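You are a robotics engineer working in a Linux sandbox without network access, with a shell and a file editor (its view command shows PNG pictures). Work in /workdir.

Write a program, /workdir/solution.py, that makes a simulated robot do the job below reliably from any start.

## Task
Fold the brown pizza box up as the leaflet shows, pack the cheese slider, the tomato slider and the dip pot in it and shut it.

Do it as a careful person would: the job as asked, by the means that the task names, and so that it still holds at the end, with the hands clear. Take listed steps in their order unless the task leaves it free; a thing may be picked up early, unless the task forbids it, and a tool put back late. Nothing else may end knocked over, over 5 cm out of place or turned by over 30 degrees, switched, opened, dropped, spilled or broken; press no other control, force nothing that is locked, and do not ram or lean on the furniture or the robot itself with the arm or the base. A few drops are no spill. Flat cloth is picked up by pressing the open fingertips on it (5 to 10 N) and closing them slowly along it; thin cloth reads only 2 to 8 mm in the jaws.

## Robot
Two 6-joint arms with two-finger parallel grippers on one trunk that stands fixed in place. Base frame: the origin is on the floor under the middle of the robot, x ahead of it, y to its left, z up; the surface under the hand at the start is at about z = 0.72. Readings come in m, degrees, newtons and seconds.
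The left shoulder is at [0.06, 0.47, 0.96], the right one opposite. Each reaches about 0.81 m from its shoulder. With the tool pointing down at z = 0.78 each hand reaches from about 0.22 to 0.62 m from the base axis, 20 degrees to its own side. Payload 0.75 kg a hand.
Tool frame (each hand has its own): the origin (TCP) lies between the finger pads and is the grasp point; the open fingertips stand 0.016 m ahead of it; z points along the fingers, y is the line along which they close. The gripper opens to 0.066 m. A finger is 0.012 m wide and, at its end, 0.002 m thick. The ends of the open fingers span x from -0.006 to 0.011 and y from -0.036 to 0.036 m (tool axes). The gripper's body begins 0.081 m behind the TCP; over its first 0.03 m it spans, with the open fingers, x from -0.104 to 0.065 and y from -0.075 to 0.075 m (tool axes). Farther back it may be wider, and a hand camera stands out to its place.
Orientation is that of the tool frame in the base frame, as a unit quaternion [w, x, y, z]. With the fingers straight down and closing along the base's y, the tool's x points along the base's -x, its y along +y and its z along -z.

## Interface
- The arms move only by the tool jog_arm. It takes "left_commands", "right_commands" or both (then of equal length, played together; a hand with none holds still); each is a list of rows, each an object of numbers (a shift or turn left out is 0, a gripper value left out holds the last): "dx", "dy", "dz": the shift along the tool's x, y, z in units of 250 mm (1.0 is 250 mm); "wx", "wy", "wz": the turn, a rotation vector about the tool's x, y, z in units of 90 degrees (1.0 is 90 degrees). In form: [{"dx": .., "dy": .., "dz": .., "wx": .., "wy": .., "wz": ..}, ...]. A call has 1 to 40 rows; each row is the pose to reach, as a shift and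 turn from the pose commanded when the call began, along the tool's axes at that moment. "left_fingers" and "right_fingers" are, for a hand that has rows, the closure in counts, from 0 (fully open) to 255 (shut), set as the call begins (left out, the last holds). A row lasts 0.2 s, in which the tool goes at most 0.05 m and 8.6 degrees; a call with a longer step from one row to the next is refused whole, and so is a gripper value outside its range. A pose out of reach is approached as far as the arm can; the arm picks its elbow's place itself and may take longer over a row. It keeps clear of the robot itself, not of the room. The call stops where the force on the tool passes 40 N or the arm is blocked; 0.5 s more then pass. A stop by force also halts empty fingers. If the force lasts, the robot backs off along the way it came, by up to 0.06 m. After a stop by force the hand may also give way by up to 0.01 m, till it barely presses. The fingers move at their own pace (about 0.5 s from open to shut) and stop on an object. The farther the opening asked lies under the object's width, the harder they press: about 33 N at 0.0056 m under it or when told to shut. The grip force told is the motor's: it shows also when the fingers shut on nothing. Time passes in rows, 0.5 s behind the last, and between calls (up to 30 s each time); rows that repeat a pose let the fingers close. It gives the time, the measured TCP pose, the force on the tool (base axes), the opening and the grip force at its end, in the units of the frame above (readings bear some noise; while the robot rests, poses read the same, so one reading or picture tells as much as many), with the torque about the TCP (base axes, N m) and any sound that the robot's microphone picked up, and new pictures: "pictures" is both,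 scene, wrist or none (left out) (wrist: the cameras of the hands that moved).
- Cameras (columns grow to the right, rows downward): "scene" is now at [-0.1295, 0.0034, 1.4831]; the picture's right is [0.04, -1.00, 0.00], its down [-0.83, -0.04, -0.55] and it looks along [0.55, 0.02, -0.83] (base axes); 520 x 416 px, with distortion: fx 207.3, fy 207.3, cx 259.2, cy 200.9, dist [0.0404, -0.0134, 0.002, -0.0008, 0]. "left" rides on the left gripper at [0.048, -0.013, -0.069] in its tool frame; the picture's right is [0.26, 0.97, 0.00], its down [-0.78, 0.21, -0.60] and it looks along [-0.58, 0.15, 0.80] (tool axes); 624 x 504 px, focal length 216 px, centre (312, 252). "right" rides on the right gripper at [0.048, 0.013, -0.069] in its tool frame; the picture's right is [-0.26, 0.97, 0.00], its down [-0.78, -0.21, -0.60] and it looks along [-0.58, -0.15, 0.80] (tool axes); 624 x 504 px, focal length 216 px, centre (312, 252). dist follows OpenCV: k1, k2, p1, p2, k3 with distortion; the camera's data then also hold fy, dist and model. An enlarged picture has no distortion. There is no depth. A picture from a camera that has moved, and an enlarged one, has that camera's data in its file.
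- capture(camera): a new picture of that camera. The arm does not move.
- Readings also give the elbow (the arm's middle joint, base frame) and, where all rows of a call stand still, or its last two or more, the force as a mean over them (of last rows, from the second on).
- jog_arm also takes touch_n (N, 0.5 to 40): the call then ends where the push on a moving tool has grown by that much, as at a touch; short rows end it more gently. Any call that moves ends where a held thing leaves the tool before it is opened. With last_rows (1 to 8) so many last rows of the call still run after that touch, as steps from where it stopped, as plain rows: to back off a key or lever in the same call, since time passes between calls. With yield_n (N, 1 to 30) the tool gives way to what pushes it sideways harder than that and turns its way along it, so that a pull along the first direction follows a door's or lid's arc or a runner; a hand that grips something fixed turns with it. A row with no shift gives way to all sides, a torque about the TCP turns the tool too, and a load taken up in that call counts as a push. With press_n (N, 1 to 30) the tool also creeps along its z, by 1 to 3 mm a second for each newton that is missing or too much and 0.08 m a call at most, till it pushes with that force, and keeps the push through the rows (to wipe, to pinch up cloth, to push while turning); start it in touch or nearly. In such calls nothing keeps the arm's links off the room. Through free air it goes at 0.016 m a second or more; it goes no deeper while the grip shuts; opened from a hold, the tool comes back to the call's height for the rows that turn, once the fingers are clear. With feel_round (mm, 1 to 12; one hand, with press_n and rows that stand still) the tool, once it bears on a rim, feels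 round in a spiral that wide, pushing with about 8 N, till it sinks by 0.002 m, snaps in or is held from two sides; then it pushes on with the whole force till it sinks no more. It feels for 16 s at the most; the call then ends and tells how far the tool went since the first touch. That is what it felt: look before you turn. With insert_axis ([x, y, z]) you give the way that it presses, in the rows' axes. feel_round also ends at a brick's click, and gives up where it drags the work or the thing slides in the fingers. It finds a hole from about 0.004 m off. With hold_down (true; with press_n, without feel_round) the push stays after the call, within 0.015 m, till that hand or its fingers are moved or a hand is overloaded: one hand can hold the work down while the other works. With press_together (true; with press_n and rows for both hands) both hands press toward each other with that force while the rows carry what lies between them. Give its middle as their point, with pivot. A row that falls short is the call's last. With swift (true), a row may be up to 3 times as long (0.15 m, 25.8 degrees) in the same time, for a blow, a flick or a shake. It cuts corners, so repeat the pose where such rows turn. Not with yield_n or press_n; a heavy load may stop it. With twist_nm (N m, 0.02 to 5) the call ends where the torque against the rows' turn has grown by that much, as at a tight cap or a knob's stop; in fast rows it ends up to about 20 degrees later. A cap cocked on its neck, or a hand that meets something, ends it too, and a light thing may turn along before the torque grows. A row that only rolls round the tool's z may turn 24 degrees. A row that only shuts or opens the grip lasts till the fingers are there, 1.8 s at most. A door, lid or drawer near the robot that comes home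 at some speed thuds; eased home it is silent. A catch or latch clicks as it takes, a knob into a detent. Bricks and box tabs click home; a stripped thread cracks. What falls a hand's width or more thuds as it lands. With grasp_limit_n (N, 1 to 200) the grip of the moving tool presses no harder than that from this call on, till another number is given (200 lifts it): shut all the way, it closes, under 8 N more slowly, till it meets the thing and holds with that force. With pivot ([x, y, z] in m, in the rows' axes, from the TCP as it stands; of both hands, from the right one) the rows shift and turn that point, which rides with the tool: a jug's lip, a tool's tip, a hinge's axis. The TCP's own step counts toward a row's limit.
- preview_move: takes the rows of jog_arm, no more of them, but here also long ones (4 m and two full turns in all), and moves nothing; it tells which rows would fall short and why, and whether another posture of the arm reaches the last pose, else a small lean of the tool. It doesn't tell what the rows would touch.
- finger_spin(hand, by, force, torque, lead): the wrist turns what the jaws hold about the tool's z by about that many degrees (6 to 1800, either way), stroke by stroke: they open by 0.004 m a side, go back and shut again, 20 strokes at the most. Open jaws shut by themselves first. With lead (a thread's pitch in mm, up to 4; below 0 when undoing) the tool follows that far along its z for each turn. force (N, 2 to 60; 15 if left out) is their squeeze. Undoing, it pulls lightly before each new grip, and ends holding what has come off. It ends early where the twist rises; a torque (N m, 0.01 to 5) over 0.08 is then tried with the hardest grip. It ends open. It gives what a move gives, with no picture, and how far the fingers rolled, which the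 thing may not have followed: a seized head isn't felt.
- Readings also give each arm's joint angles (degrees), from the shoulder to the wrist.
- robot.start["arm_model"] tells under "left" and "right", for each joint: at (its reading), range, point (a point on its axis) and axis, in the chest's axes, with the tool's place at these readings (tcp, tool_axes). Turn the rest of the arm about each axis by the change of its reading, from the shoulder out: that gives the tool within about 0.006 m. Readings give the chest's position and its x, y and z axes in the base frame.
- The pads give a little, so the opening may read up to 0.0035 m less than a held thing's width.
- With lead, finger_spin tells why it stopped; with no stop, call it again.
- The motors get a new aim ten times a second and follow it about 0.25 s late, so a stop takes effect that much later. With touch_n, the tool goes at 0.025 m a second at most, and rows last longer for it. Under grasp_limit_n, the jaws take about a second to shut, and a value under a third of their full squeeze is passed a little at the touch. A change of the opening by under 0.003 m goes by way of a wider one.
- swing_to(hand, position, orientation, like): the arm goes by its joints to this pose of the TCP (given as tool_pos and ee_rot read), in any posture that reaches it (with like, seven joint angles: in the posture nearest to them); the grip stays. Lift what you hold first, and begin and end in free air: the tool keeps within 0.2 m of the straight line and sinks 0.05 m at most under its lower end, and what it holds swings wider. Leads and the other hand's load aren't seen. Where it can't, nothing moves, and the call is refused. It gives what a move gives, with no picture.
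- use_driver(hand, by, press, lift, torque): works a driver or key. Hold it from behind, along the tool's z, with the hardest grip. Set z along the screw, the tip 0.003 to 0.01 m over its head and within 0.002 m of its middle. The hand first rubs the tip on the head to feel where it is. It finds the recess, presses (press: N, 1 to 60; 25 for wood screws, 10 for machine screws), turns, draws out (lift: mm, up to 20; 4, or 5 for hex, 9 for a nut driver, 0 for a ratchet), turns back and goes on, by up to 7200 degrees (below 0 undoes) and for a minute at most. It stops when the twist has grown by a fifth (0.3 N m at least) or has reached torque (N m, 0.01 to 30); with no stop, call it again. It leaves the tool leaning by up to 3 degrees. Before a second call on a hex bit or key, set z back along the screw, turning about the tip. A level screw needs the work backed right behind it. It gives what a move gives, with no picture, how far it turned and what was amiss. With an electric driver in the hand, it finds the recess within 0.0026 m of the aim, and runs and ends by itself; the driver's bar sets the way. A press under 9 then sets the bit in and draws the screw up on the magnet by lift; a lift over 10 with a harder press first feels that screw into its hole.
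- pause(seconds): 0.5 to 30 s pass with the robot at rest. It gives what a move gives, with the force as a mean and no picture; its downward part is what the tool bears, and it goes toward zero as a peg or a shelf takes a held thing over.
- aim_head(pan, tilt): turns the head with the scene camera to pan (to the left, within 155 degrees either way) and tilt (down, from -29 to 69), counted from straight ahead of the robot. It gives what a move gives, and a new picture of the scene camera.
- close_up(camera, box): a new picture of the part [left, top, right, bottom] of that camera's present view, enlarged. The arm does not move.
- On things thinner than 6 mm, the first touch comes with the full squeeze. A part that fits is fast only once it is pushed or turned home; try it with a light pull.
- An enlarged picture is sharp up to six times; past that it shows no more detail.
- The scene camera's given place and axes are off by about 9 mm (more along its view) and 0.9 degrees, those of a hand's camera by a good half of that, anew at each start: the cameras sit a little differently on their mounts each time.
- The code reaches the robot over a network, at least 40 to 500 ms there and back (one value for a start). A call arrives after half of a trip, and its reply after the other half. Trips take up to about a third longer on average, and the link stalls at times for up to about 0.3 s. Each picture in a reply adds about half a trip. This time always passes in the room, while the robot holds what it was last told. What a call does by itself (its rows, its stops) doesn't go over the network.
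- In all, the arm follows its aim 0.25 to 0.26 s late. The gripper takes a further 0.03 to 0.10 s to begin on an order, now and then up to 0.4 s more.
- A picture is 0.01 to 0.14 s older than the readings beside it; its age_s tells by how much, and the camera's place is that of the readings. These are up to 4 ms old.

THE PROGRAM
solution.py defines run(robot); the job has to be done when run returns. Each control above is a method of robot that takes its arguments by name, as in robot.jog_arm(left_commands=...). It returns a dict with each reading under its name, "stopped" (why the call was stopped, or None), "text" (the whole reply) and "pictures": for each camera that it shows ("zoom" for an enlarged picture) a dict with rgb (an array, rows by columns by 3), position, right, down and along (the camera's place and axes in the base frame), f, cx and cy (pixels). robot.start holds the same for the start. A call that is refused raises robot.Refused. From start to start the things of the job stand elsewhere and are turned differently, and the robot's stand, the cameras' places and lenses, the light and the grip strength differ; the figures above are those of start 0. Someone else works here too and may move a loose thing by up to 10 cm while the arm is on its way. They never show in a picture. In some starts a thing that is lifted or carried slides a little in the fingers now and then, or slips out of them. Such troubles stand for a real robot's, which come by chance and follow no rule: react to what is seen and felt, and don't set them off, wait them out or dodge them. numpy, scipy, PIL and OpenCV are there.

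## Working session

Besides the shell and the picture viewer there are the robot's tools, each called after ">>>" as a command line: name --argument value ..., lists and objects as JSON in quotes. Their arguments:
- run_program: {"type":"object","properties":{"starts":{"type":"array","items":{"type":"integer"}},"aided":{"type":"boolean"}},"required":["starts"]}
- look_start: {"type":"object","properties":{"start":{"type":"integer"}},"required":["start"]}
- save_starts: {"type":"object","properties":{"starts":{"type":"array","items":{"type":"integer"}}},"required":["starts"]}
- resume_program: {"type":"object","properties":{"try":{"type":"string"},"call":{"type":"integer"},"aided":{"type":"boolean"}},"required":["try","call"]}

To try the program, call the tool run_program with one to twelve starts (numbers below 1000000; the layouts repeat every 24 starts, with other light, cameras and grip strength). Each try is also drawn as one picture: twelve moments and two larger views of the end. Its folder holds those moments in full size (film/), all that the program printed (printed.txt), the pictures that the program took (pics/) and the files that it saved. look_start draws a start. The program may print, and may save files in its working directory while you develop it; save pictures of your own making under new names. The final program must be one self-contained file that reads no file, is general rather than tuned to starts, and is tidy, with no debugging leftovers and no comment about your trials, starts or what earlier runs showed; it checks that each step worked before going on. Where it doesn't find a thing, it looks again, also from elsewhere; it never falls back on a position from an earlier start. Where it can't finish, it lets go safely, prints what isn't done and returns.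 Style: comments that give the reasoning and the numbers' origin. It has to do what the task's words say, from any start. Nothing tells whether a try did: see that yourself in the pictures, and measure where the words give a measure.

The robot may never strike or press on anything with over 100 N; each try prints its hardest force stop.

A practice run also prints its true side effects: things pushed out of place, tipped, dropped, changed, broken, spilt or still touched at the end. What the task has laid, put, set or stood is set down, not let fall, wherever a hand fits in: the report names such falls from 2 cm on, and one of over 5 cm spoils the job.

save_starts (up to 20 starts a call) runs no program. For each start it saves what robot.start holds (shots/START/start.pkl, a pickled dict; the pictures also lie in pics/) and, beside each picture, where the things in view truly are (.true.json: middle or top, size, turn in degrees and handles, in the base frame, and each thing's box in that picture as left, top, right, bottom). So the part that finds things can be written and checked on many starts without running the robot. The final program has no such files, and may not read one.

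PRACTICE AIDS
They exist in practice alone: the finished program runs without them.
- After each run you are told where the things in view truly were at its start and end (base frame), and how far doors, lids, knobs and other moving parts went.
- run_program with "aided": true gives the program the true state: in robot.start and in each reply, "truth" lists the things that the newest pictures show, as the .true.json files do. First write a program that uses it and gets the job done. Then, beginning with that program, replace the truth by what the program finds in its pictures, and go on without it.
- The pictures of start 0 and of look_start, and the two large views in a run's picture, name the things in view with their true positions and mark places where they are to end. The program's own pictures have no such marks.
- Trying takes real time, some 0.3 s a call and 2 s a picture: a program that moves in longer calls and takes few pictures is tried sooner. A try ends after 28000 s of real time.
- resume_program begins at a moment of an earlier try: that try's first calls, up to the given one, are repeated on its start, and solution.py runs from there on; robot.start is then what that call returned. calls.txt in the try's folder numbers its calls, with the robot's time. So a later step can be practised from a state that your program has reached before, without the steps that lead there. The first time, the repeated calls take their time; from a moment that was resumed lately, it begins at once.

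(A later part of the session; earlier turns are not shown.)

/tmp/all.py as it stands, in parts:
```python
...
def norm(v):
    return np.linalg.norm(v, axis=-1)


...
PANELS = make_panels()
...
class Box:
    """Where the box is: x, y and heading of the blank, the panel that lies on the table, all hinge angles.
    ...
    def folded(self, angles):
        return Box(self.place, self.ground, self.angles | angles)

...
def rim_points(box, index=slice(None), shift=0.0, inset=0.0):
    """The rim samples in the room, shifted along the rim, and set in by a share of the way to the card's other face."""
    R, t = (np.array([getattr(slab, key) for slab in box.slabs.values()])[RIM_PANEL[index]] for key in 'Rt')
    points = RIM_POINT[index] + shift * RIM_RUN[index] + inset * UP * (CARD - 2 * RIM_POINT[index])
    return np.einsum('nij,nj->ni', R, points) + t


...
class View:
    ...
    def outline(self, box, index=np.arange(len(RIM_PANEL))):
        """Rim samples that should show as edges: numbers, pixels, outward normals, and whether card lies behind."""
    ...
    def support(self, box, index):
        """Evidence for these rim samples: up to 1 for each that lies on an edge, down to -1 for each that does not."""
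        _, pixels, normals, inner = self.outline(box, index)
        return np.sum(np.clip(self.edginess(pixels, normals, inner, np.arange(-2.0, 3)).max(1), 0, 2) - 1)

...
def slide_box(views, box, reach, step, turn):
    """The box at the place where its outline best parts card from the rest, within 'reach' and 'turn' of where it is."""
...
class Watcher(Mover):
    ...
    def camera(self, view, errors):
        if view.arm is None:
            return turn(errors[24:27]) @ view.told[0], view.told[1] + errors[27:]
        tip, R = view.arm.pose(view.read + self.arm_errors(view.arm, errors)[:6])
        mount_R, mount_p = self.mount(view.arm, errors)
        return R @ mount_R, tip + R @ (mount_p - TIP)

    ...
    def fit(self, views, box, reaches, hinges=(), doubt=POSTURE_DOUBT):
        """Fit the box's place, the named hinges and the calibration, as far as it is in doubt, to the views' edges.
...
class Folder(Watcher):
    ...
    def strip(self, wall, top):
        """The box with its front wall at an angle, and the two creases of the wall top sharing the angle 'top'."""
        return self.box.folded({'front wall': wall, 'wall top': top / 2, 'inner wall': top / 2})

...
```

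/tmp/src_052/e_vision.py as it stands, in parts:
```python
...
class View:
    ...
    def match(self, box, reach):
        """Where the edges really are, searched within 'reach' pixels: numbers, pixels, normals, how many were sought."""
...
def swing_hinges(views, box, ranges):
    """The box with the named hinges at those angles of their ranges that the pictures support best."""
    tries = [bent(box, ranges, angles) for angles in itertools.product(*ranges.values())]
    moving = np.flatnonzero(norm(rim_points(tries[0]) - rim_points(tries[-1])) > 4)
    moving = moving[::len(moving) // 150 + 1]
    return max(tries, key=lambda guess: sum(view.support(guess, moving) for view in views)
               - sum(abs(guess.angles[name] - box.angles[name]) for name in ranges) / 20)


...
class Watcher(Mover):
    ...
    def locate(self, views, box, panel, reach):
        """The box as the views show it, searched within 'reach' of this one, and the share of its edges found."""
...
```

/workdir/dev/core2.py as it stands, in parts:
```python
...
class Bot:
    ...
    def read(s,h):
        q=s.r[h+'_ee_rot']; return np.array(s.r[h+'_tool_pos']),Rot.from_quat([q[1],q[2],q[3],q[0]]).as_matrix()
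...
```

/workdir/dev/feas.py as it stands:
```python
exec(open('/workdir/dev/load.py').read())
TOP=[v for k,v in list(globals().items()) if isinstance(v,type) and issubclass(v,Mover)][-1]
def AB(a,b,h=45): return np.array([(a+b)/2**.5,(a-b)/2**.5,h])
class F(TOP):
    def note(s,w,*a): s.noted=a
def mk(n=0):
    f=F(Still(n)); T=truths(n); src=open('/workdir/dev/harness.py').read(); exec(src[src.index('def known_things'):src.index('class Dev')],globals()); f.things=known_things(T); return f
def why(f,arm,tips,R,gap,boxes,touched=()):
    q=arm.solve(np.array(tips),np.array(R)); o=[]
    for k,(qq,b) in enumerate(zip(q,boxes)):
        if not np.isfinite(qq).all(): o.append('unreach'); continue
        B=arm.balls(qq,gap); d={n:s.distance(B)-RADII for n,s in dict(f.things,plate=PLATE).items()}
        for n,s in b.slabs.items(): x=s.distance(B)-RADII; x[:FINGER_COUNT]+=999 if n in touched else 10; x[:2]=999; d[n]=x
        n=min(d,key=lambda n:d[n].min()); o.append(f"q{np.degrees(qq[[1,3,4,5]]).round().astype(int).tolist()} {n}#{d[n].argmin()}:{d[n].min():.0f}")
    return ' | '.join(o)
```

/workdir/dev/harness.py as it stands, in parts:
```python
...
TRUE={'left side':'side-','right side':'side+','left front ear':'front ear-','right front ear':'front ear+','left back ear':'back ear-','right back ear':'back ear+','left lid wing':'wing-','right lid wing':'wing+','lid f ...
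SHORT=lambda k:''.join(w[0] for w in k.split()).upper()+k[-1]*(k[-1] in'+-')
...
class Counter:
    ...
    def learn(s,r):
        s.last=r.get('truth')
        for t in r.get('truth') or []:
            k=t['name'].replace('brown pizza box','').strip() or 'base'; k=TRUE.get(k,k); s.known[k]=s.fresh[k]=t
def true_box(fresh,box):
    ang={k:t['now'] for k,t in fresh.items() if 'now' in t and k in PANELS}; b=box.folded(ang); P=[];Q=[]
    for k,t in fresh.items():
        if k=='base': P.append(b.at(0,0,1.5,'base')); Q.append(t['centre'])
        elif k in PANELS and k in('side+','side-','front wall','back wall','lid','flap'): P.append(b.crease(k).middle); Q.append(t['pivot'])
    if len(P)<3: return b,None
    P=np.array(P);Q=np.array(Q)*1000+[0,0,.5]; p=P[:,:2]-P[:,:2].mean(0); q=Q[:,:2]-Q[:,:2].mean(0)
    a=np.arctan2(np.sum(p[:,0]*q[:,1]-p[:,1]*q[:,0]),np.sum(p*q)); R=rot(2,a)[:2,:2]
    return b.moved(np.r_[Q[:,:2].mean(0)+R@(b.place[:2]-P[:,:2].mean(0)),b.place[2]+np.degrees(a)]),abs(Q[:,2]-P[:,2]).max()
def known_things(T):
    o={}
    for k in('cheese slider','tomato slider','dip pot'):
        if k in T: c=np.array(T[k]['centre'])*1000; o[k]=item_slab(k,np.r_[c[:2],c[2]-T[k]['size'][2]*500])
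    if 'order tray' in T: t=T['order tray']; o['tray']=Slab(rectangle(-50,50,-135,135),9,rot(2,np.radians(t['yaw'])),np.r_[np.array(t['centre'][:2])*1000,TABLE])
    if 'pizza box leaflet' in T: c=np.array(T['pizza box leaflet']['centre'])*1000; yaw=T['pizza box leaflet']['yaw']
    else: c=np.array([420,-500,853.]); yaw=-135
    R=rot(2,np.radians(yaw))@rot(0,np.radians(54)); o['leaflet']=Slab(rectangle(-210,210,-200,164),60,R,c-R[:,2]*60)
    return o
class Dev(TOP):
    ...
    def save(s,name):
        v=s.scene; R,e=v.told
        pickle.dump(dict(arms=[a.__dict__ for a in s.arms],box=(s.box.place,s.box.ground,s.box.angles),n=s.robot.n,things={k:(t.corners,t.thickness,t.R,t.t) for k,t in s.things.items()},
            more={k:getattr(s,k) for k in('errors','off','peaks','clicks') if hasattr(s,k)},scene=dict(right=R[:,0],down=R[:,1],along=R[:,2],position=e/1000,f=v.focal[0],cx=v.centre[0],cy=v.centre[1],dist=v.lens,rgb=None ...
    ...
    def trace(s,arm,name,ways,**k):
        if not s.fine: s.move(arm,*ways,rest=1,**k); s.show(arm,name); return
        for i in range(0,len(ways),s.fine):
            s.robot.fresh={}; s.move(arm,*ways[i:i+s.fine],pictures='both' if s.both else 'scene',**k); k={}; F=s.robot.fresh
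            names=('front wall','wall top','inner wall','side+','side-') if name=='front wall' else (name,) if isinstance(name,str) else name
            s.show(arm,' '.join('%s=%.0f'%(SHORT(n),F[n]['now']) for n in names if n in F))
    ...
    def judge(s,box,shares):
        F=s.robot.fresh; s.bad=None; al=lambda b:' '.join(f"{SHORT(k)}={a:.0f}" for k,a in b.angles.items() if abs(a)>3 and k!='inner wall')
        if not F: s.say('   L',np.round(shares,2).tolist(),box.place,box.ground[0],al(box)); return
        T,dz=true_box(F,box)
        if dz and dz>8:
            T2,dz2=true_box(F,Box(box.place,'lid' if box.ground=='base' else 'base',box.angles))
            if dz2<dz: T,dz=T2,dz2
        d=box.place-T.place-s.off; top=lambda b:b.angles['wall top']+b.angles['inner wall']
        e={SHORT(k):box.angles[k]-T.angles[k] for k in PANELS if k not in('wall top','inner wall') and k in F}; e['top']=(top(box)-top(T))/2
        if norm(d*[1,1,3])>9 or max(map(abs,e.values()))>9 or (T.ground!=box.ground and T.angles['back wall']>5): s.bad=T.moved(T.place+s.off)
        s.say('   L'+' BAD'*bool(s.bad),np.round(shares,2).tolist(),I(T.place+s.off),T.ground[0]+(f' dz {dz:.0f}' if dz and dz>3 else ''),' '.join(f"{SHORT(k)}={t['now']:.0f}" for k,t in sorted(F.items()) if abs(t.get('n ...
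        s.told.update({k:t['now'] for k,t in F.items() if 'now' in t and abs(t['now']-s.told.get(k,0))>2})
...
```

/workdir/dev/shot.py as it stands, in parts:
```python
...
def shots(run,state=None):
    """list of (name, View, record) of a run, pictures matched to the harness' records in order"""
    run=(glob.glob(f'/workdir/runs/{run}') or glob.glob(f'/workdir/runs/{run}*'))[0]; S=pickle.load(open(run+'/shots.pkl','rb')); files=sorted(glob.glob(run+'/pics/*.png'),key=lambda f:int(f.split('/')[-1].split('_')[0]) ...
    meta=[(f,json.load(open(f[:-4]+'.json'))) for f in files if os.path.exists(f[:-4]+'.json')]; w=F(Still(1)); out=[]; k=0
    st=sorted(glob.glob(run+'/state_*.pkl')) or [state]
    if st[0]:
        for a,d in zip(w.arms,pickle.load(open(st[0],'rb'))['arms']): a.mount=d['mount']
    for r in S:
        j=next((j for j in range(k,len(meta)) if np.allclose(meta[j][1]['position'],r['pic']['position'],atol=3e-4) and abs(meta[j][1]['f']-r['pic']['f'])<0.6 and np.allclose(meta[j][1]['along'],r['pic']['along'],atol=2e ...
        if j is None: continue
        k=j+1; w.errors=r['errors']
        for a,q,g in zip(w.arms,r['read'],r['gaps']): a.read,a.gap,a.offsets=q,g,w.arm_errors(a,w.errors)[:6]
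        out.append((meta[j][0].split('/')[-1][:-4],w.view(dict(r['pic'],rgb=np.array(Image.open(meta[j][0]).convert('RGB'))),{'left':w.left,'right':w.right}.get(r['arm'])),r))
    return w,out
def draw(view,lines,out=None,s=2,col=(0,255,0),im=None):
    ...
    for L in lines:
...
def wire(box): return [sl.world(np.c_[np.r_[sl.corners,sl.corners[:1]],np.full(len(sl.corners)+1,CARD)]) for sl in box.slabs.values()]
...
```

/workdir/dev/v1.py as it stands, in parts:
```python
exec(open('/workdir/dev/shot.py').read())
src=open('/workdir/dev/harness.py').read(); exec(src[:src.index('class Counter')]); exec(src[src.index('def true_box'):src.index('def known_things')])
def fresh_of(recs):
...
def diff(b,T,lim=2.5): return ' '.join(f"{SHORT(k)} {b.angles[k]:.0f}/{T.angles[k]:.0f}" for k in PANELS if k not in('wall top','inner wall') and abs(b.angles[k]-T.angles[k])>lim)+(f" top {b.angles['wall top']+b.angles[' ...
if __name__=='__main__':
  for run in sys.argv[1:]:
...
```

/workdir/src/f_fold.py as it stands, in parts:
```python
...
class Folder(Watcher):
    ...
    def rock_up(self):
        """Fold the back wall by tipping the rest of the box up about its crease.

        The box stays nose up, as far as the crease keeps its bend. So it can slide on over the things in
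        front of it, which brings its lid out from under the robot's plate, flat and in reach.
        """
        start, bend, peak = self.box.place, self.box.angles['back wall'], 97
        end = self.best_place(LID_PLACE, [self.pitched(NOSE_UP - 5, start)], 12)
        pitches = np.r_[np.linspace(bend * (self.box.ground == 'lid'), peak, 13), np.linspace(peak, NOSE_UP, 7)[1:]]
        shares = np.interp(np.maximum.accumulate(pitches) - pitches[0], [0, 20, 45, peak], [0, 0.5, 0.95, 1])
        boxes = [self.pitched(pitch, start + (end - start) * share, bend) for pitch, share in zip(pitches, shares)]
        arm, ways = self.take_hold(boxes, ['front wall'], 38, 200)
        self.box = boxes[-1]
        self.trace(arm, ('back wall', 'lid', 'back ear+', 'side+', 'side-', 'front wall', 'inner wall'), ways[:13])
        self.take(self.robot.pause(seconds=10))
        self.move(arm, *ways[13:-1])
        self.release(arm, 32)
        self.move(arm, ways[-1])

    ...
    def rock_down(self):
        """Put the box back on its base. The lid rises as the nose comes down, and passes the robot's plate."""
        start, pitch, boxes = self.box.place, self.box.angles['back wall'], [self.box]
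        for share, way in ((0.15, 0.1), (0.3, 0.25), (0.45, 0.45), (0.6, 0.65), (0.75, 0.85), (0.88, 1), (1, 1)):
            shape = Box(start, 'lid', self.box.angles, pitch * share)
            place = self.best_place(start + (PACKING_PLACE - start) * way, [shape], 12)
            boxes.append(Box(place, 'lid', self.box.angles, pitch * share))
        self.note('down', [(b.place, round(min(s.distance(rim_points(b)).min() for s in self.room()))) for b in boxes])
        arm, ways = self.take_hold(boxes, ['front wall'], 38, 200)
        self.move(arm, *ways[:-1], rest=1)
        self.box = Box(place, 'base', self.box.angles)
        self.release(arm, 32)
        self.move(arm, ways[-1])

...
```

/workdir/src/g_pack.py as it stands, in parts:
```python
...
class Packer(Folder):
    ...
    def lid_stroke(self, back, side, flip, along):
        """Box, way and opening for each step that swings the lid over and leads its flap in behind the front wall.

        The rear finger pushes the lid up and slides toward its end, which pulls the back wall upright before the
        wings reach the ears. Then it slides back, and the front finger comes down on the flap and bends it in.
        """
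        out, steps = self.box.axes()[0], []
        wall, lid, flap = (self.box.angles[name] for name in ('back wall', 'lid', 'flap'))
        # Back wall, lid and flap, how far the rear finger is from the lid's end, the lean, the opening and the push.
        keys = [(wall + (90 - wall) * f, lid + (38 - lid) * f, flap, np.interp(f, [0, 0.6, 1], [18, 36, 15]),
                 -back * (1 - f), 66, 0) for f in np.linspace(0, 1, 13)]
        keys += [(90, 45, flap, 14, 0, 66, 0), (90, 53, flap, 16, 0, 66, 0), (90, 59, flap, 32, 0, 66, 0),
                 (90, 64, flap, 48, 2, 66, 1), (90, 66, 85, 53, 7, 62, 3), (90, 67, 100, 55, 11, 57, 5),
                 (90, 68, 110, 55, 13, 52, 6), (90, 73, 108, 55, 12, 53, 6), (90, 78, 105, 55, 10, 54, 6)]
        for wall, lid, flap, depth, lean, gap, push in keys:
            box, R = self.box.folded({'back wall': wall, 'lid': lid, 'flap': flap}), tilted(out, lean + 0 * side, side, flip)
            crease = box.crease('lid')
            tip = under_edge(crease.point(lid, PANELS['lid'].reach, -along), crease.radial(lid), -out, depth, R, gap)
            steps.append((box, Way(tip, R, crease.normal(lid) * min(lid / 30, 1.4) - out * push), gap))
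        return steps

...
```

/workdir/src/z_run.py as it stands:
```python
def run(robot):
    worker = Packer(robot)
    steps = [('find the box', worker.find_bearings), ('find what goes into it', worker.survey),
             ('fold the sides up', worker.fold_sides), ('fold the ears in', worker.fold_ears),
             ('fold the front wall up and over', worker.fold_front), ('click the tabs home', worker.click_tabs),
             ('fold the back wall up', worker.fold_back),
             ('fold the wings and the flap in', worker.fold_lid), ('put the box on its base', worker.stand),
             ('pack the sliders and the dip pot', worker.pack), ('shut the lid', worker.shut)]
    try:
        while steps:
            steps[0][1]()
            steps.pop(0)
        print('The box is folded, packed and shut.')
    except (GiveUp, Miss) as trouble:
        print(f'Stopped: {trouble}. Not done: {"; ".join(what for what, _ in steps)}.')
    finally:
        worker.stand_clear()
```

View /workdir/v/lk.png

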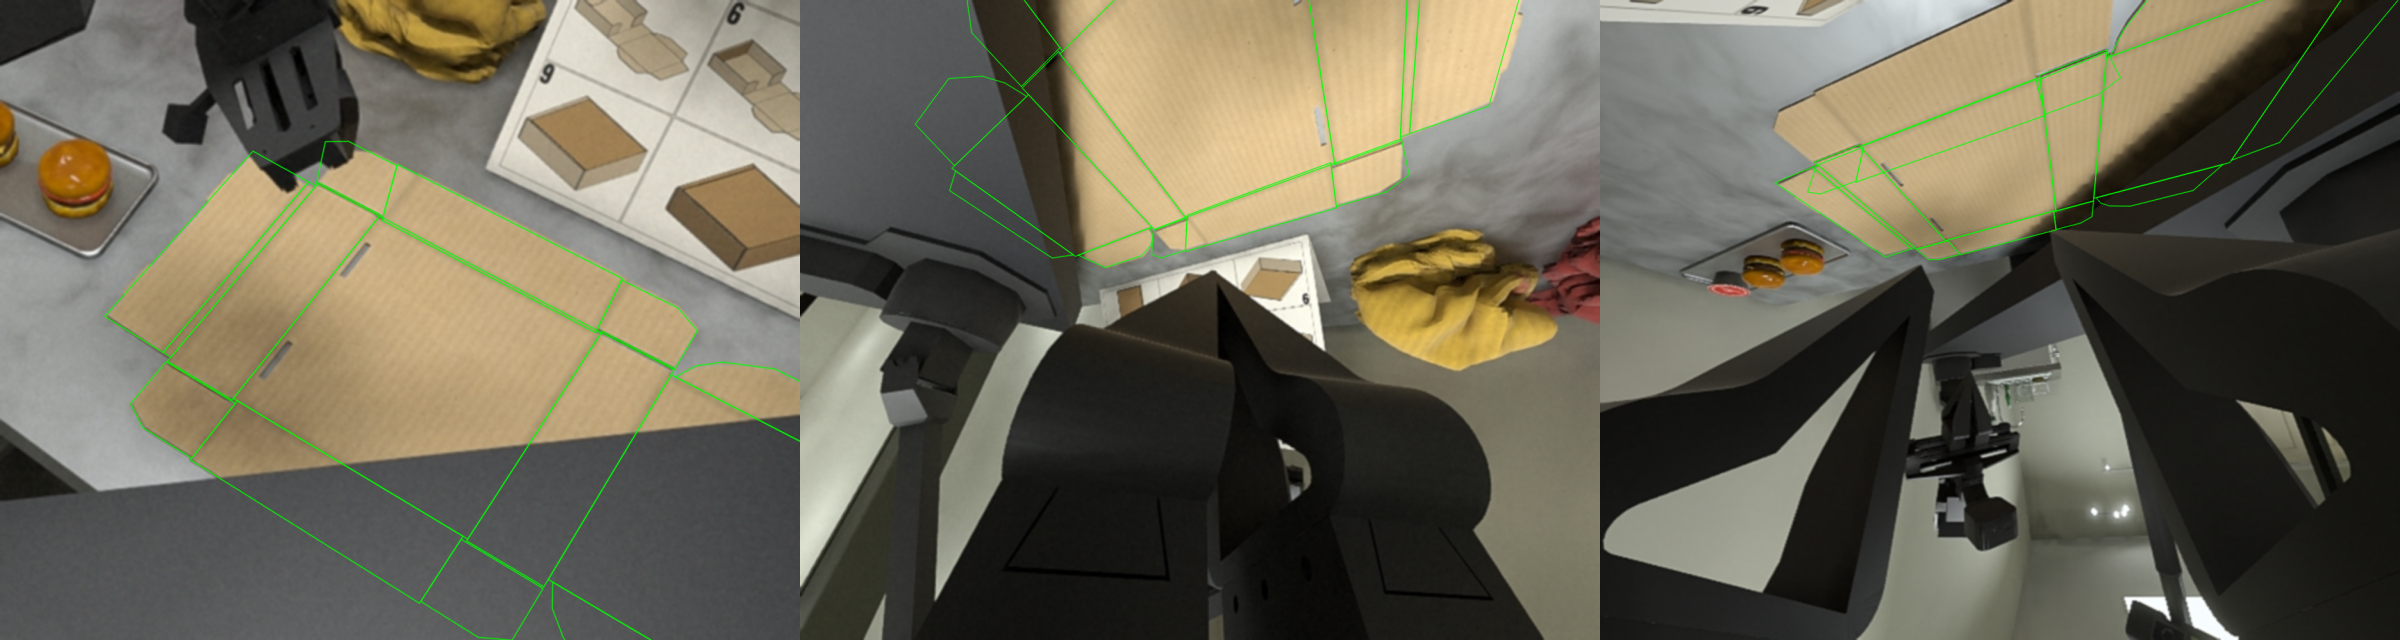

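```bash
cd /workdir; cat > /tmp/lk2.py <<'E'
exec(open('/workdir/dev/shot.py').read())
run=sys.argv[1]; n=int(sys.argv[2]); panel=sys.argv[3].replace('_',' ')
w,S=shots(run)
g=[s for s in S if n-2<=s[2]['n']<=n]
views=[s[1] for s in g]; box=Box(*g[-1][2]['box'])
for view in views: view.R,view.eye=w.camera(view,w.errors)
b=slide_box(views,box,30,6,10); print(box.place,b.place)
b,e,sh=w.fit(views,b,(10,7)); print(b.place,sh)
tries=[b.folded({panel:a}) for a in range(0,112,6)]
moving=np.flatnonzero(norm(rim_points(tries[0])-rim_points(tries[-1]))>4)
for t in tries: print(round(t.angles[panel]),[ (round(v.support(t,moving)),len(v.outline(t,moving)[0])) for v in views])
ims=[cv2.resize(draw(v,wire(b),s=2),(800,640),interpolation=cv2.INTER_AREA) for v in views]
Image.fromarray(np.concatenate(ims,1)).save('/workdir/v/lk.png')
E
OMP_NUM_THREADS=1 python3 /tmp/lk2.py 052_start49 84 side-
```

```text
[ 302.1 -195.    48.9] [ 302.1 -195.    48.9]
[ 303.9 -195.9   48.5] 0.916243654822335
0 [(46, 57), (45, 63), (45, 46)]
6 [(30, 57), (47, 63), (21, 48)]
12 [(-28, 56), (10, 63), (-22, 46)]
18 [(-31, 56), (-33, 78), (-31, 47)]
24 [(-71, 101), (-71, 102), (-37, 49)]
30 [(-70, 102), (-81, 109), (-45, 48)]
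36 [(-68, 100), (-84, 109), (-49, 50)]
42 [(-69, 100), (-87, 109), (-48, 49)]
48 [(-69, 100), (-89, 108), (-44, 51)]
54 [(-69, 97), (-89, 108), (-9, 99)]
60 [(-29, 54), (-90, 108), (-26, 49)]
66 [(-27, 54), (-80, 96), (-31, 62)]
72 [(25, 54), (-45, 63), (-37, 57)]
78 [(43, 53), (-7, 65), (-40, 57)]
84 [(19, 53), (21, 66), (-42, 57)]
90 [(-30, 50), (23, 61), (-43, 58)]
96 [(-35, 45), (-22, 58), (-46, 60)]
102 [(-35, 45), (-37, 57), (-47, 60)]
108 [(-37, 45), (-41, 56), (-45, 61)]
```

```bash
cd /workdir; cat > /tmp/ev.py <<'E'
# replay recorded looks against the truth
exec(open('/workdir/dev/shot.py').read())
src=open('/workdir/dev/harness.py').read(); exec(src[src.index('TRUE='):src.index('CAP=')]); exec(src[src.index('def true_box'):src.index('def known_things')])
def looks(run):
    w,S=shots(run); L=open(f'/workdir/runs/{run}/log.txt').read().split('\n'); txt=''; out=[]; off=np.zeros(3)
    for l in L:
        m=re.search(r'off truth \[(.*?)\]',l)
        if m: off=np.array(m[1].split(),float)
        m=re.match(r'(\d+)    L',l)
        if not m: txt+=l+'\n'; continue
        n=int(m[1]); g=[s for s in S if n-2<=s[2]['n']<=n]; panel=None
        k=re.search(r'miss fold the ((?:side|wing|front ear|back ear)[+-]|flap|back wall)',txt) or re.search(r'\d+   ((?:side|wing|front ear|back ear)[+-]|flap|front wall) [lr] tip',txt)
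        if "('back wall', 'lid', 'flap'" in txt or 'shut the lid' in txt: panel='lid'
        elif "('back wall', 'lid', 'back ear+'" in txt or 'its base' in txt or ' down [' in txt: panel='back wall'
        elif 'front wall' in txt or 'inner wall' in txt or 'tabs' in txt: panel='front wall'
        elif k: panel=k[1]
        txt=''
        if len(g)<3: continue
        Fr={}
        for s in g:
            for t in s[2]['truth'] or []:
                k=t['name'].replace('brown pizza box','').strip() or 'base'; Fr[TRUE.get(k,k)]=t
        out.append((n,panel,[s[1] for s in g],Box(*g[-1][2]['box']),Fr,g[-1][2]['errors']))
    return w,out,off
def judge(box,Fr,off):
    T,dz=true_box(Fr,box)
    if dz and dz>8:
        T2,dz2=true_box(Fr,Box(box.place,'lid' if box.ground=='base' else 'base',box.angles))
        if dz2<dz: T,dz=T2,dz2
    top=lambda b:b.angles['wall top']+b.angles['inner wall']
    e={SHORT(k):box.angles[k]-T.angles[k] for k in PANELS if k not in('wall top','inner wall') and k in Fr}; e['top']=(top(box)-top(T))/2
    return T,dz or 0,box.place-T.place-off,e
if __name__=='__main__':
  for run in sys.argv[1:]:
    w,LL,off=looks(run); bad=0; tot=0; sq=[]
    for n,panel,views,box,Fr,errors in LL:
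        w.errors=errors; T,dz,_,_=judge(box,Fr,off)
        if dz>8 or (T.angles['back wall']>10 and T.angles['front wall']<80): continue
        b,share=w.locate(views,box,panel,30)
        if share<0.62: b,share=max((b,share),w.locate(views,box,panel,210),key=lambda p:p[1])
        T,dz,d,e=judge(b,Fr,off); tot+=1; sq.append(max(map(abs,e.values())))
        if norm(d*[1,1,3])>7 or max(map(abs,e.values()))>7 or share<0.6: bad+=1; print(run[4:],n,panel,'%.2f'%share,d,' '.join(f'{k}{v:+.0f}' for k,v in e.items() if abs(v)>4),flush=True)
    print(run,'bad',bad,'of',tot,'median worst %.1f'%np.median(sq),flush=True)
E
sed -i 's|moving = moving\[::len(moving) // 150 + 1\]|moving = moving[::len(moving) // 150 \| 1]         # an odd stride takes both faces|' src/e_vision.py; grep -n "odd stride" src/e_vision.py
export OMP_NUM_THREADS=1; (timeout 500 python3 /tmp/ev.py 052_start49 052_start51 052_start55 052_start60 > /tmp/e1.txt 2>&1 &); timeout 500 python3 /tmp/ev.py 052_start54 052_start56 052_start69 055_start48 > /tmp/e2.txt 2>&1; sleep 20; cat /tmp/e1.txt /tmp/e2.txt
```

```text
241:    moving = moving[::len(moving) // 150 | 1]         # an odd stride takes both faces
start54 141 side+ 0.82 [-0.2 -0.8  0.2] BE++15
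start54 362 wing- 0.82 [-1.5  0.8  0.1] W--6 top-8
start54 376 wing- 0.79 [-1.4  0.3  0. ] W--6 top-8
start54 390 wing- 0.90 [-0.8 -1.1 -0.1] top-8
start54 410 flap 0.80 [-1.7 -1.8 -0.2] FW+5 top-9
start54 427 flap 0.81 [-1.4 -0.6 -0.1] FW+5 FE+-4 W--5 top-9
start54 463 wing+ 0.82 [-1.6 -1.6  0.1] FW+5 top-7
start54 477 wing+ 0.82 [-0.6 -1.4 -0.1] FW+7 FE-+5 top-7
start54 494 wing+ 0.83 [-1.8 -1.8  0.3] FW+7 FE-+6 top-7
start54 593 lid 0.91 [-0.3 -1.5  0.2] F-14 top-7
052_start54 bad 10 of 30 median worst 5.5
052_start56 bad 0 of 20 median worst 2.9
start69 500 flap 0.78 [-1.3 -2.4 -0.1] FW+5 F-8 top-4
start69 531 flap 0.85 [ 0.3 -2.3 -0. ] F-7
052_start69 bad 2 of 29 median worst 4.1
start48 327 back wall 0.75 [-5.7  7.6  0.6] W-+7 top-6
start48 346 wing- 0.76 [-5.7  7.   0.6] W--5 top-6
start48 363 wing- 0.88 [-5.8  7.9  0.5] W--4 top-5
start48 386 wing+ 0.90 [-5.   6.5  0.7] top-5
start48 412 None 0.78 [-3.9  8.1  0.5] FW+6
start48 426 None 0.80 [-4.5  7.1  0.4] FW+6
start48 452 None 0.81 [-4.4  7.8  0.5] FW+8 FE-+4
start48 478 None 0.81 [-4.7  8.7  0.9] FW+8 FE+-4 FE-+5
start48 492 None 0.78 [-4.1  8.8  0.7] FW+7 FE+-4
start48 518 None 0.81 [-3.7  7.8  0.4] FW+4 FE+-4 FE-+6
start48 544 None 0.80 [-5.9  8.8  0.9] FW+7
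start48 557 None 0.78 [-4.8  8.6  0.8] FW+7
start48 583 None 0.79 [-4.5  8.7  0.7] FW+9 FE+-5 FE-+8
start48 597 None 0.80 [-4.6  8.3  0.8] FW+8 FE+-4 FE-+8
start48 649 None 0.81 [-4.1  7.7  0.6] FW+7 FE+-4 FE-+8
start48 662 None 0.76 [-3.9  8.9  0.6] FW+8 FE+-5 FE-+8
start48 688 None 0.80 [-4.4  7.8  0.6] FW+8 FE+-5
055_start48 bad 17 of 19 median worst 6.9
```

```bash
sleep 45; cat /tmp/e1.txt; cd /workdir; grep -h " L" runs/052_start{48,50,52,54,56,62,65,69}/log.txt | grep "IW=10\|IW=11\|IW=9" | cut -c1-170
```

```text
270    L [0.81] [319 -174 47] b FW=90 IW=109 S+=90 S-=90 WT=70 | err [-1.8 -1.9  0.2] BE-+4 top-5
318    L [0.73] [318 -173 47] b FW=90 IW=109 S+=90 S-=91 WT=70 | err [-1.5 -2.8  0.1] L+3 top-5
442    L [0.81] [318 -169 48] b FW=90 IW=109 S-=90 WT=70 | err [-0.4 -0.9 -0. ] BW-3 L+4 top-5
270    L [0.85] [318 -171 47] b FE+=92 FE-=92 FW=51 IW=11 WT=11 | err [-1.6 -1.7  0.4] FW-3 FE+-4
304    L [0.84] [318 -171 47] b FE+=90 FE-=90 FW=90 IW=108 S+=90 S-=90 WT=70 | err [-0.4 -1.   0.1] W-+5 top-5
340    L [0.84, 0.09, 0.15, 0.01] [497 -19 45] l dz 3 BE+=90 BE-=90 BW=35 IW=101 WT=78 | err [-2.4 -1.2  0.3] top-5
314    L [0.81] [318 -172 47] b FE+=88 FW=43 IW=9 WT=26 | err [-1.8 -0.6  0.4] FW+3 L+3 top-3
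344    L [0.77] [320 -171 47] b FE-=90 FW=90 IW=109 S+=90 S-=90 WT=70 | err [-0.7 -0.7 -0. ] L+3 top-5
288    L [0.77] [324 -174 44] b FE-=90 FW=90 IW=109 S+=90 S-=90 WT=69 | err [ 0.2 -1.   0.2] L+3
355    L [0.71] [321 -201 49] b FW=90 IW=109 S+=90 WT=70 | err [-1.2 -2.1 -0.1] BW-3 L+5 top-5
335    L [0.84] [314 -175 47] b FW=90 IW=109 S+=90 S-=90 WT=70 | err [-1.2 -1.6  0.2] L+3 BE-+3 top-5
372    L [0.75, 0.08, 0.16, 0.03] [502 -20 45] l BE+=91 BE-=91 BW=37 IW=102 WT=77 | err [-2.  -1.5  0.2] S++3 W-+5 top-5
```

```bash
sleep 30; cat /tmp/e1.txt; ps aux | grep ev.py | head -3; free -m
```

```text
agent    12482  0.0  0.0   4320  2632 ?        S    09:01   0:00 grep ev.py
               total        used        free      shared  buff/cache   available
Mem:            3984         364        3643          13         199        3620
Swap:              0           0           0
```

```bash
cd /workdir; export OMP_NUM_THREADS=1; sed -i "s|    for r in S:|    for r in [r for r in S if r['n']<=int(os.environ.get('UPTO',9999))]:|" dev/shot.py; (UPTO=380 timeout 300 python3 /tmp/ev.py 052_start49 052_start55 > /tmp/e1.txt 2>&1 &); UPTO=450 timeout 300 python3 /tmp/ev.py 052_start51 052_start60; cat /tmp/e1.txt
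```

```text
052_start51 bad 0 of 19 median worst 2.8
start60 415 flap 0.78 [-3.   0.6 -0.6] FW+5 FE+-5 W+-6 W--4 top-8
start60 429 flap 0.77 [-4.3 -0.3 -0.6] FW+5 FE+-5 W+-8 W--5 top-8
start60 443 flap 0.78 [-3.3  0.9 -0.5] FW+5 FE+-5 W+-10 W--4 top-8
052_start60 bad 3 of 24 median worst 3.2
start49 167 side+ 0.78 [ 1.7 -1.3 -0.1] BE++10
start49 346 front wall 0.64 [-1.6 -0.4  0.3] top-44
start49 356 None 0.79 [ 0.  -1.9 -0.1] top-19
052_start49 bad 3 of 20 median worst 2.9
052_start55 bad 0 of 12 median worst 2.4
```

```bash
cd /workdir; export OMP_NUM_THREADS=1; UPTO=380 python3 /tmp/lk.py 052_start49 346 front_wall
```

```text
['394_zoom', '395_left', '396_right'] {'front wall': 90, 'wall top': 90, 'inner wall': 90, 'back wall': -2, 'lid': 3, 'flap': -5, 'side+': 86, 'front ear+': 90, 'back ear+': 87, 'wing+': 0, 'side-': 87, 'front ear-': 90, 'back ear-': 90, 'wing-': 4}
0.6361386138613861 [ 313.  -175.1   48.1] {'front wall': 89, 'wall top': 46, 'inner wall': 46, 'lid': 3, 'flap': -5, 'side+': 91, 'front ear+': 90, 'back ear+': 87, 'side-': 89, 'front ear-': 90, 'back ear-': 89, 'wing-': 5} 3.1586592197418213
```

View /workdir/v/lk.png

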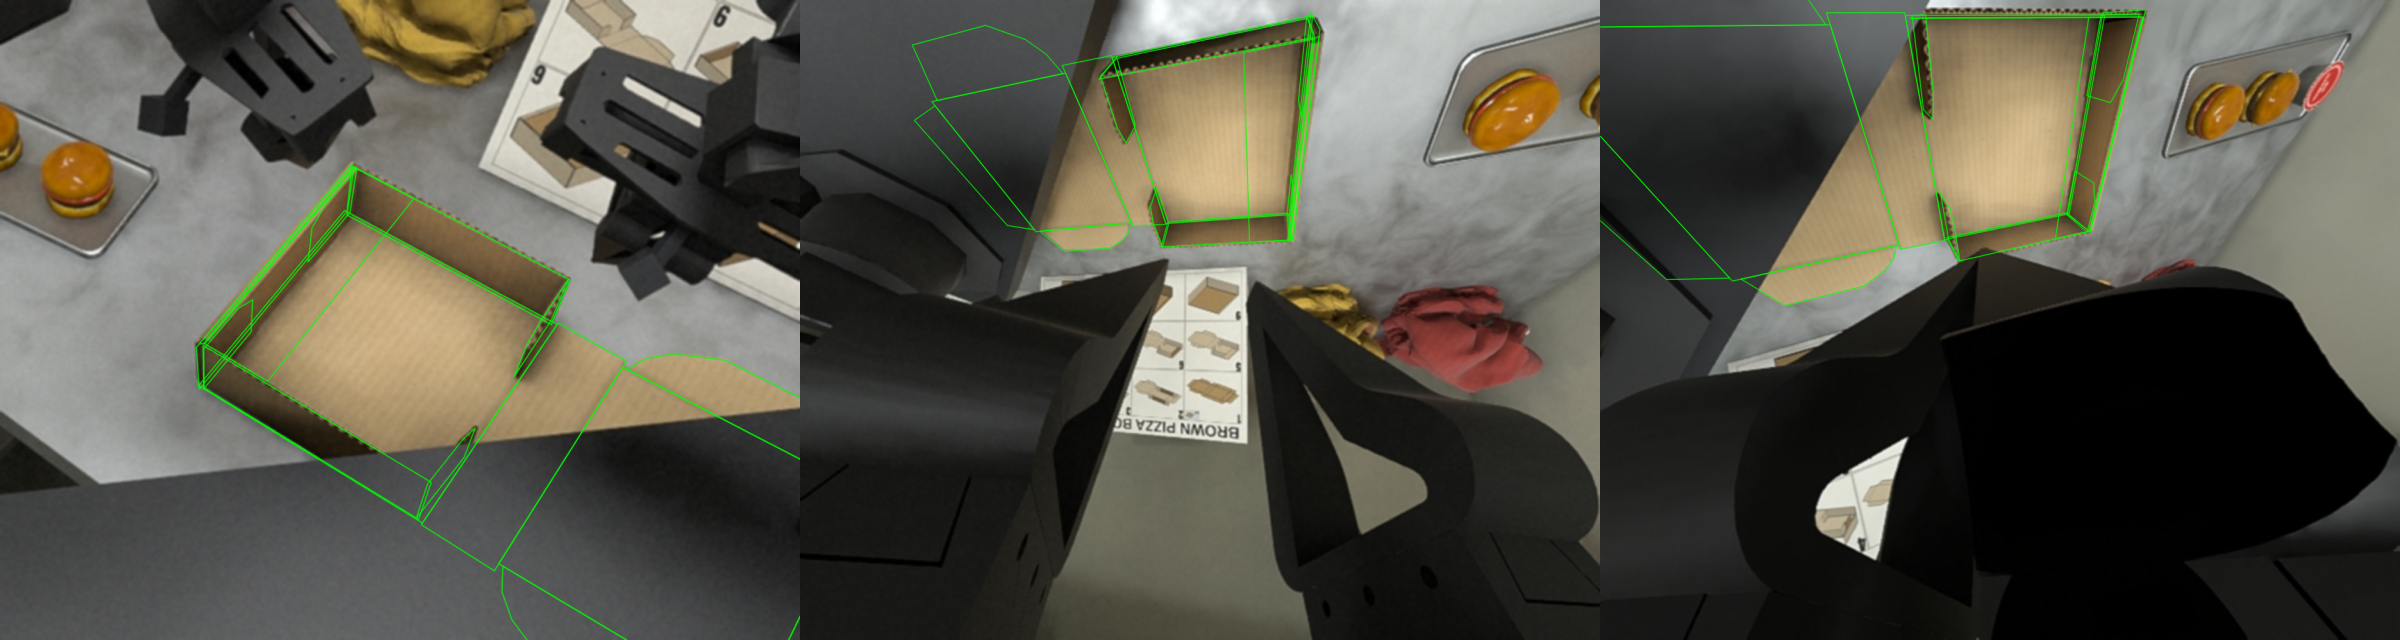

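```bash
cd /workdir; grep -h "heard" runs/05[2-5]*/log.txt | cut -c1-160 | head -20; sed -n 1,22p runs/055_start48/log.txt | cut -c1-170
```

```text
330 | heard: click, click
329 | heard: click, click
362 | heard: click, click
304 | heard: click, click
303 | heard: click, click
295    L [0.82] [319 -175 47] b BE+=86 BE-=86 FE-=90 FW=90 IW=108 S+=90 S-=90 WT=70 | err [-2.5 -2.1  0.3] BE-+3 W-+4 top-4
295 hold 30 right
300   pinch r tip [89 -5 12] err [1 0 0] ff [0 0 0] F [-3 -1 3] gap 8.2 grip 33.6
301   tabs r tip [90 -5 12] err [2 0 0] ff [0 0 0] F [-2 -0 4] gap 8.8 grip 11.8
302   tabs r tip [90 -6 12] err [2 0 1] ff [0 0 -10] F [-2 -1 11] gap 8.8 grip 11.7
303 | heard: click, click
303   tabs r tip [89 -6 9] err [1 0 -1] ff [0 0 -18] F [2 -0 11] gap 8.8 grip 9.3
311    L [0.87] [318 -174 47] b IW=99 WT=80 | err [-1.6 -1.7  0.1] BE-+3 W-+6 top-5
311 STATE tabs t=753
311 hold 28 right
316   pinch r tip [90 8 29] err [2 -1 1] ff [0 0 0] F [2 -1 4] gap 8.5 grip 33.4
318   ('back wall', 'lid', 'back ear+', 'side+', 'side-', 'front wall', 'inner wall') r tip [-135 7 181] err [2 -2 2] ff [0 0 0] F [1 -1 2] gap 8.7 grip 33.0
327    L [0.75, 0.09, 0.2, 0.0] [518 -5 46] l BE+=90 BE-=90 BW=36 | err [-4.5  1.4 -0.2] W-+7 top-6
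327 STATE up t=806
327 team 85 apart 55: r 29 at [-232 -124] z [29 23] | l 26 at [-232 63] z [-29 -38]
335   lift r tip [-238 -109 29] err [-2 1 1] ff [-0 12 -5] F [-1 -19 3] gap 43.0 grip 7.8
340   wing- r tip [-231 -90 17] err [1 20 -3] ff [-0 6 -1] F [3 -3 -5] gap 41.1 grip 0.8
340 miss fold the wing- the edge slipped off the finger
346    L [0.76] [516 -2 47] l BW=33 W-=35 | err [-3.4  2.1 -0.1] W--5 top-6
346 team 87 apart 60: r 30 at [-232 -124] z [29 23] | l 27 at [-187 63] z [-4 -47]
354   wing- r tip [-233 -90 26] err [-1 7 -3] ff [0 2 1] F [3 -4 -5] gap 41.1 grip 1.4
355   wing- r tip [-233 -38 24] err [-1 10 -3] ff [0 4 -6] F [0 -4 4] gap 41.2 grip 1.4
```

```bash
cd /workdir; sed -n 28,90p runs/055_start48/log.txt | cut -c1-190; cat /tmp/fe2.py
```

```text
377   wing+ l tip [-212 109 18] err [4 -0 -2] ff [0 -6 -1] F [1 8 -2] gap 41.6 grip 3.4
378   wing+ l tip [-212 46 29] err [4 -3 0] ff [-0 -4 -6] F [1 9 6] gap 40.6 grip 0.0
386    L [0.9] [518 -4 46] l W+=89 | err [-2.5  1.5 -0.1] BW+3 L-3 top-5
386 STATE wing+ t=969
386 team 65 apart 89: l 9 at [-243 106] z [-22 -22] | r 27 at [-336 -25] z [43 38]
394   pinch l tip [-251 96 17] err [2 -0 -3] ff [0 0 0] F [2 4 5] gap 2.3 grip 13.2
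395   F=0 L=-0 BW=33 W+=81 l tip [-251 96 17] err [2 -0 -3] ff [0 0 0] F [3 4 5] gap 2.3 grip 13.4
396   F=2 L=-5 BW=33 W+=78 l tip [-251 97 20] err [6 1 -13] ff [0 0 0] F [-1 -3 -8] gap 2.3 grip 12.8
397   F=8 L=-5 BW=33 W+=78 l tip [-254 97 28] err [10 1 -15] ff [0 0 0] F [-1 -4 -10] gap 2.3 grip 13.3
398   F=15 L=-5 BW=33 W+=79 l tip [-259 97 37] err [13 1 -16] ff [0 0 0] F [3 3 -8] gap 2.7 grip 14.8
399   F=24 L=-5 BW=34 W+=81 l tip [-267 97 46] err [15 1 -14] ff [0 0 0] F [7 11 -5] gap 2.9 grip 15.0
403   F=10 L=-5 BW=34 W+=77 l tip [-258 97 29] err [-2 1 -1] ff [0 0 0] F [-1 -0 1] gap 2.3 grip 13.4
404   F=10 L=-3 BW=32 W+=77 l tip [-253 95 20] err [-1 -1 -0] ff [0 0 0] F [1 3 4] gap 2.3 grip 13.2
412    L [0.78] [516 -1 47] l dz 6 F=10 L=-3 W+=77 | err [-2.5  2.1 -0.2] FW+6 top-4
412 hold 29 right
418   pinch r tip [49 3 111] err [2 -4 -0] ff [0 0 0] F [1 -0 1] gap 9.2 grip 18.2
426    L [0.8] [518 -5 45] l dz 4  | err [-2.8  1.4 -0.3] FW+6 FE-+3 top-3
426 team 70 apart 64: l 13 at [-251 106] z [-14 -22] | r 27 at [-344 -5] z [41 37]
434   pinch l tip [-254 96 21] err [2 -1 0] ff [0 0 0] F [4 6 6] gap 2.3 grip 14.4
435   F=0 L=-2 BW=34 W+=81 l tip [-254 96 21] err [2 -1 0] ff [0 0 0] F [3 6 6] gap 2.3 grip 14.3
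436   F=4 L=-6 BW=32 W+=80 l tip [-256 96 27] err [5 0 -5] ff [0 0 0] F [1 2 -6] gap 2.3 grip 13.7
437   F=9 L=-6 BW=32 W+=79 l tip [-259 97 32] err [9 0 -10] ff [0 0 0] F [1 1 -8] gap 2.3 grip 14.4
438   F=17 L=-5 BW=33 W+=79 l tip [-264 97 41] err [11 0 -9] ff [0 0 0] F [7 10 -5] gap 2.7 grip 15.3
439   F=21 L=-5 BW=33 W+=82 l tip [-268 96 46] err [17 -1 -12] ff [0 0 0] F [8 13 -4] gap 2.9 grip 16.2
443   F=9 L=-5 BW=33 W+=77 l tip [-261 95 31] err [-1 -1 1] ff [0 0 0] F [-2 -2 1] gap 2.3 grip 13.7
444   F=9 L=-4 BW=33 W+=77 l tip [-256 94 23] err [1 -2 3] ff [0 0 0] F [1 3 3] gap 2.3 grip 14.3
452    L [0.8] [517 -2 47] l dz 7  | err [-2.5  1.9 -0.3] FW+6 FE-+3 W--3 top-3
452 team 71 apart 73: l 14 at [-247 106] z [-14 -22] | r 27 at [-336 -25] z [41 31]
460   pinch l tip [-249 97 20] err [4 0 -1] ff [0 0 0] F [7 12 4] gap 2.3 grip 15.0
461   F=1 L=-3 BW=33 W+=79 l tip [-249 96 20] err [4 0 -1] ff [0 0 0] F [7 12 4] gap 2.3 grip 14.4
462   F=3 L=-5 BW=32 W+=78 l tip [-250 97 24] err [8 1 -9] ff [0 0 0] F [1 -0 -6] gap 2.3 grip 14.3
463   F=10 L=-5 BW=32 W+=78 l tip [-253 97 32] err [11 0 -11] ff [0 0 0] F [2 1 -8] gap 2.3 grip 14.7
464   F=16 L=-5 BW=32 W+=79 l tip [-258 97 39] err [15 0 -14] ff [0 0 0] F [7 9 -4] gap 2.7 grip 15.6
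465   F=22 L=-5 BW=32 W+=81 l tip [-263 96 47] err [19 -1 -14] ff [0 0 0] F [8 10 -5] gap 2.9 grip 16.8
469   F=9 L=-5 BW=33 W+=77 l tip [-253 97 28] err [4 0 -2] ff [0 0 0] F [-1 -2 1] gap 2.2 grip 14.1
470   F=9 L=-3 BW=32 W+=77 l tip [-250 96 21] err [3 -1 1] ff [0 0 0] F [2 3 4] gap 2.3 grip 14.5
478    L [0.81] [517 2 48] l dz 5 FE+=90 | err [-3.4  2.7  0. ] FW+8 FE+-4 W+-3 FE-+5 top-3
478 hold 29 right
484   pinch r tip [47 -12 110] err [2 -8 -3] ff [0 0 0] F [-3 -0 2] gap 9.7 grip 15.2
492    L [0.78] [517 -9 45] l dz 3  | err [-3.   2.6 -0.1] FW+7 FE+-4 top-3
492 team 70 apart 91: l 14 at [-248 106] z [-17 -22] | r 26 at [-344 -25] z [51 32]
500   pinch l tip [-257 96 17] err [-1 -0 -3] ff [0 0 0] F [4 10 4] gap 2.3 grip 14.2
501   F=0 L=-2 BW=33 W+=79 l tip [-257 96 17] err [-1 -0 -3] ff [0 0 0] F [5 10 4] gap 2.3 grip 14.3
502   F=2 L=-5 BW=33 W+=78 l tip [-257 97 20] err [4 0 -12] ff [0 0 0] F [-1 -2 -7] gap 2.3 grip 14.7
503   F=11 L=-5 BW=33 W+=79 l tip [-262 96 30] err [5 -0 -12] ff [0 0 0] F [2 2 -8] gap 2.5 grip 15.1
504   F=19 L=-5 BW=34 W+=81 l tip [-267 95 38] err [8 -1 -12] ff [0 0 0] F [8 13 -3] gap 2.9 grip 15.3
505   F=21 L=-5 BW=34 W+=83 l tip [-269 95 41] err [16 -2 -17] ff [0 0 0] F [7 11 -4] gap 3.1 grip 13.5
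509   F=8 L=-5 BW=33 W+=74 l tip [-262 94 31] err [-2 -3 1] ff [0 0 0] F [-0 -0 1] gap 2.3 grip 12.8
510   F=8 L=-5 BW=33 W+=77 l tip [-258 93 20] err [-2 -3 -1] ff [0 0 0] F [-1 -1 1] gap 2.3 grip 12.8
518    L [0.83] [517 -8 46] l dz 6  | err [-2.3  1.7 -0.3] FW+4 FE+-4 FE-+6 top-4
518 team 70 apart 100: l 13 at [-249 106] z [-13 -22] | r 27 at [-336 -45] z [53 34]
526   pinch l tip [-251 96 15] err [4 -1 -5] ff [0 0 0] F [2 2 1] gap 2.2 grip 14.5
527   F=1 L=-4 BW=33 W+=77 l tip [-251 95 15] err [4 -1 -5] ff [0 0 0] F [2 3 1] gap 2.2 grip 14.0
528   F=4 L=-5 BW=33 W+=76 l tip [-253 97 20] err [7 0 -12] ff [0 0 0] F [-3 -6 -8] gap 2.3 grip 14.9
529   F=10 L=-5 BW=33 W+=76 l tip [-257 98 29] err [9 1 -13] ff [0 0 0] F [-0 -4 -8] gap 2.3 grip 15.1
530   F=15 L=-5 BW=33 W+=77 l tip [-262 98 37] err [13 2 -15] ff [0 0 0] F [6 8 -5] gap 2.3 grip 15.0
531   F=19 L=-5 BW=33 W+=79 l tip [-266 99 41] err [18 2 -17] ff [0 0 0] F [8 12 -4] gap 2.3 grip 15.0
535   F=9 L=-5 BW=33 W+=78 l tip [-256 98 22] err [3 2 -7] ff [0 0 0] F [-0 -1 1] gap 2.3 grip 14.8
536   F=9 L=-1 BW=31 W+=78 l tip [-253 98 15] err [2 2 -5] ff [0 0 0] F [-1 -1 4] gap 2.3 grip 14.2
544    L [0.8] [510 -4 47] l BW=31 | err [-4.5  2.7  0.1] FW+6 BW+3 L-3 S--3 W--3 top-3
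544 hold 30 right
549   pinch r tip [46 1 113] err [0 -6 0] ff [0 0 0] F [-5 -1 0] gap 9.4 grip 17.8
557    L [0.78] [517 -6 45] l  | err [-3.6  2.4  0. ] FW+7 FE+-3
exec(open('/tmp/fe.py').read().split("for n in map")[0])
f=mk(0); f.__class__=G
for place in((515,-6,45.5),(508,-6,45.5),(520,-12,46),(516,2,48),(517,-9,43)):
  f.box=Box(place,'lid',W|{'wing-':91,'wing+':84}); o=[sc(f,lambda:f.start_flap('flap',20))]; w=f.noted[1]
  if w is not None: h=f.box.crease('flap'); o+=[I(f.box.axes()@(10*unit(np.cross(h.along,w.tips[5]-h.middle))))]
  f.box=f.box.folded({'flap':20,'wing+':74}); o+=['|',sc(f,lambda:f.raise_panel('flap',62))]
  f.box=f.box.folded({'flap':72}); o+=['| w+',sc(f,lambda:f.raise_panel('wing+',83))]
  print(place,*o,flush=True)
```

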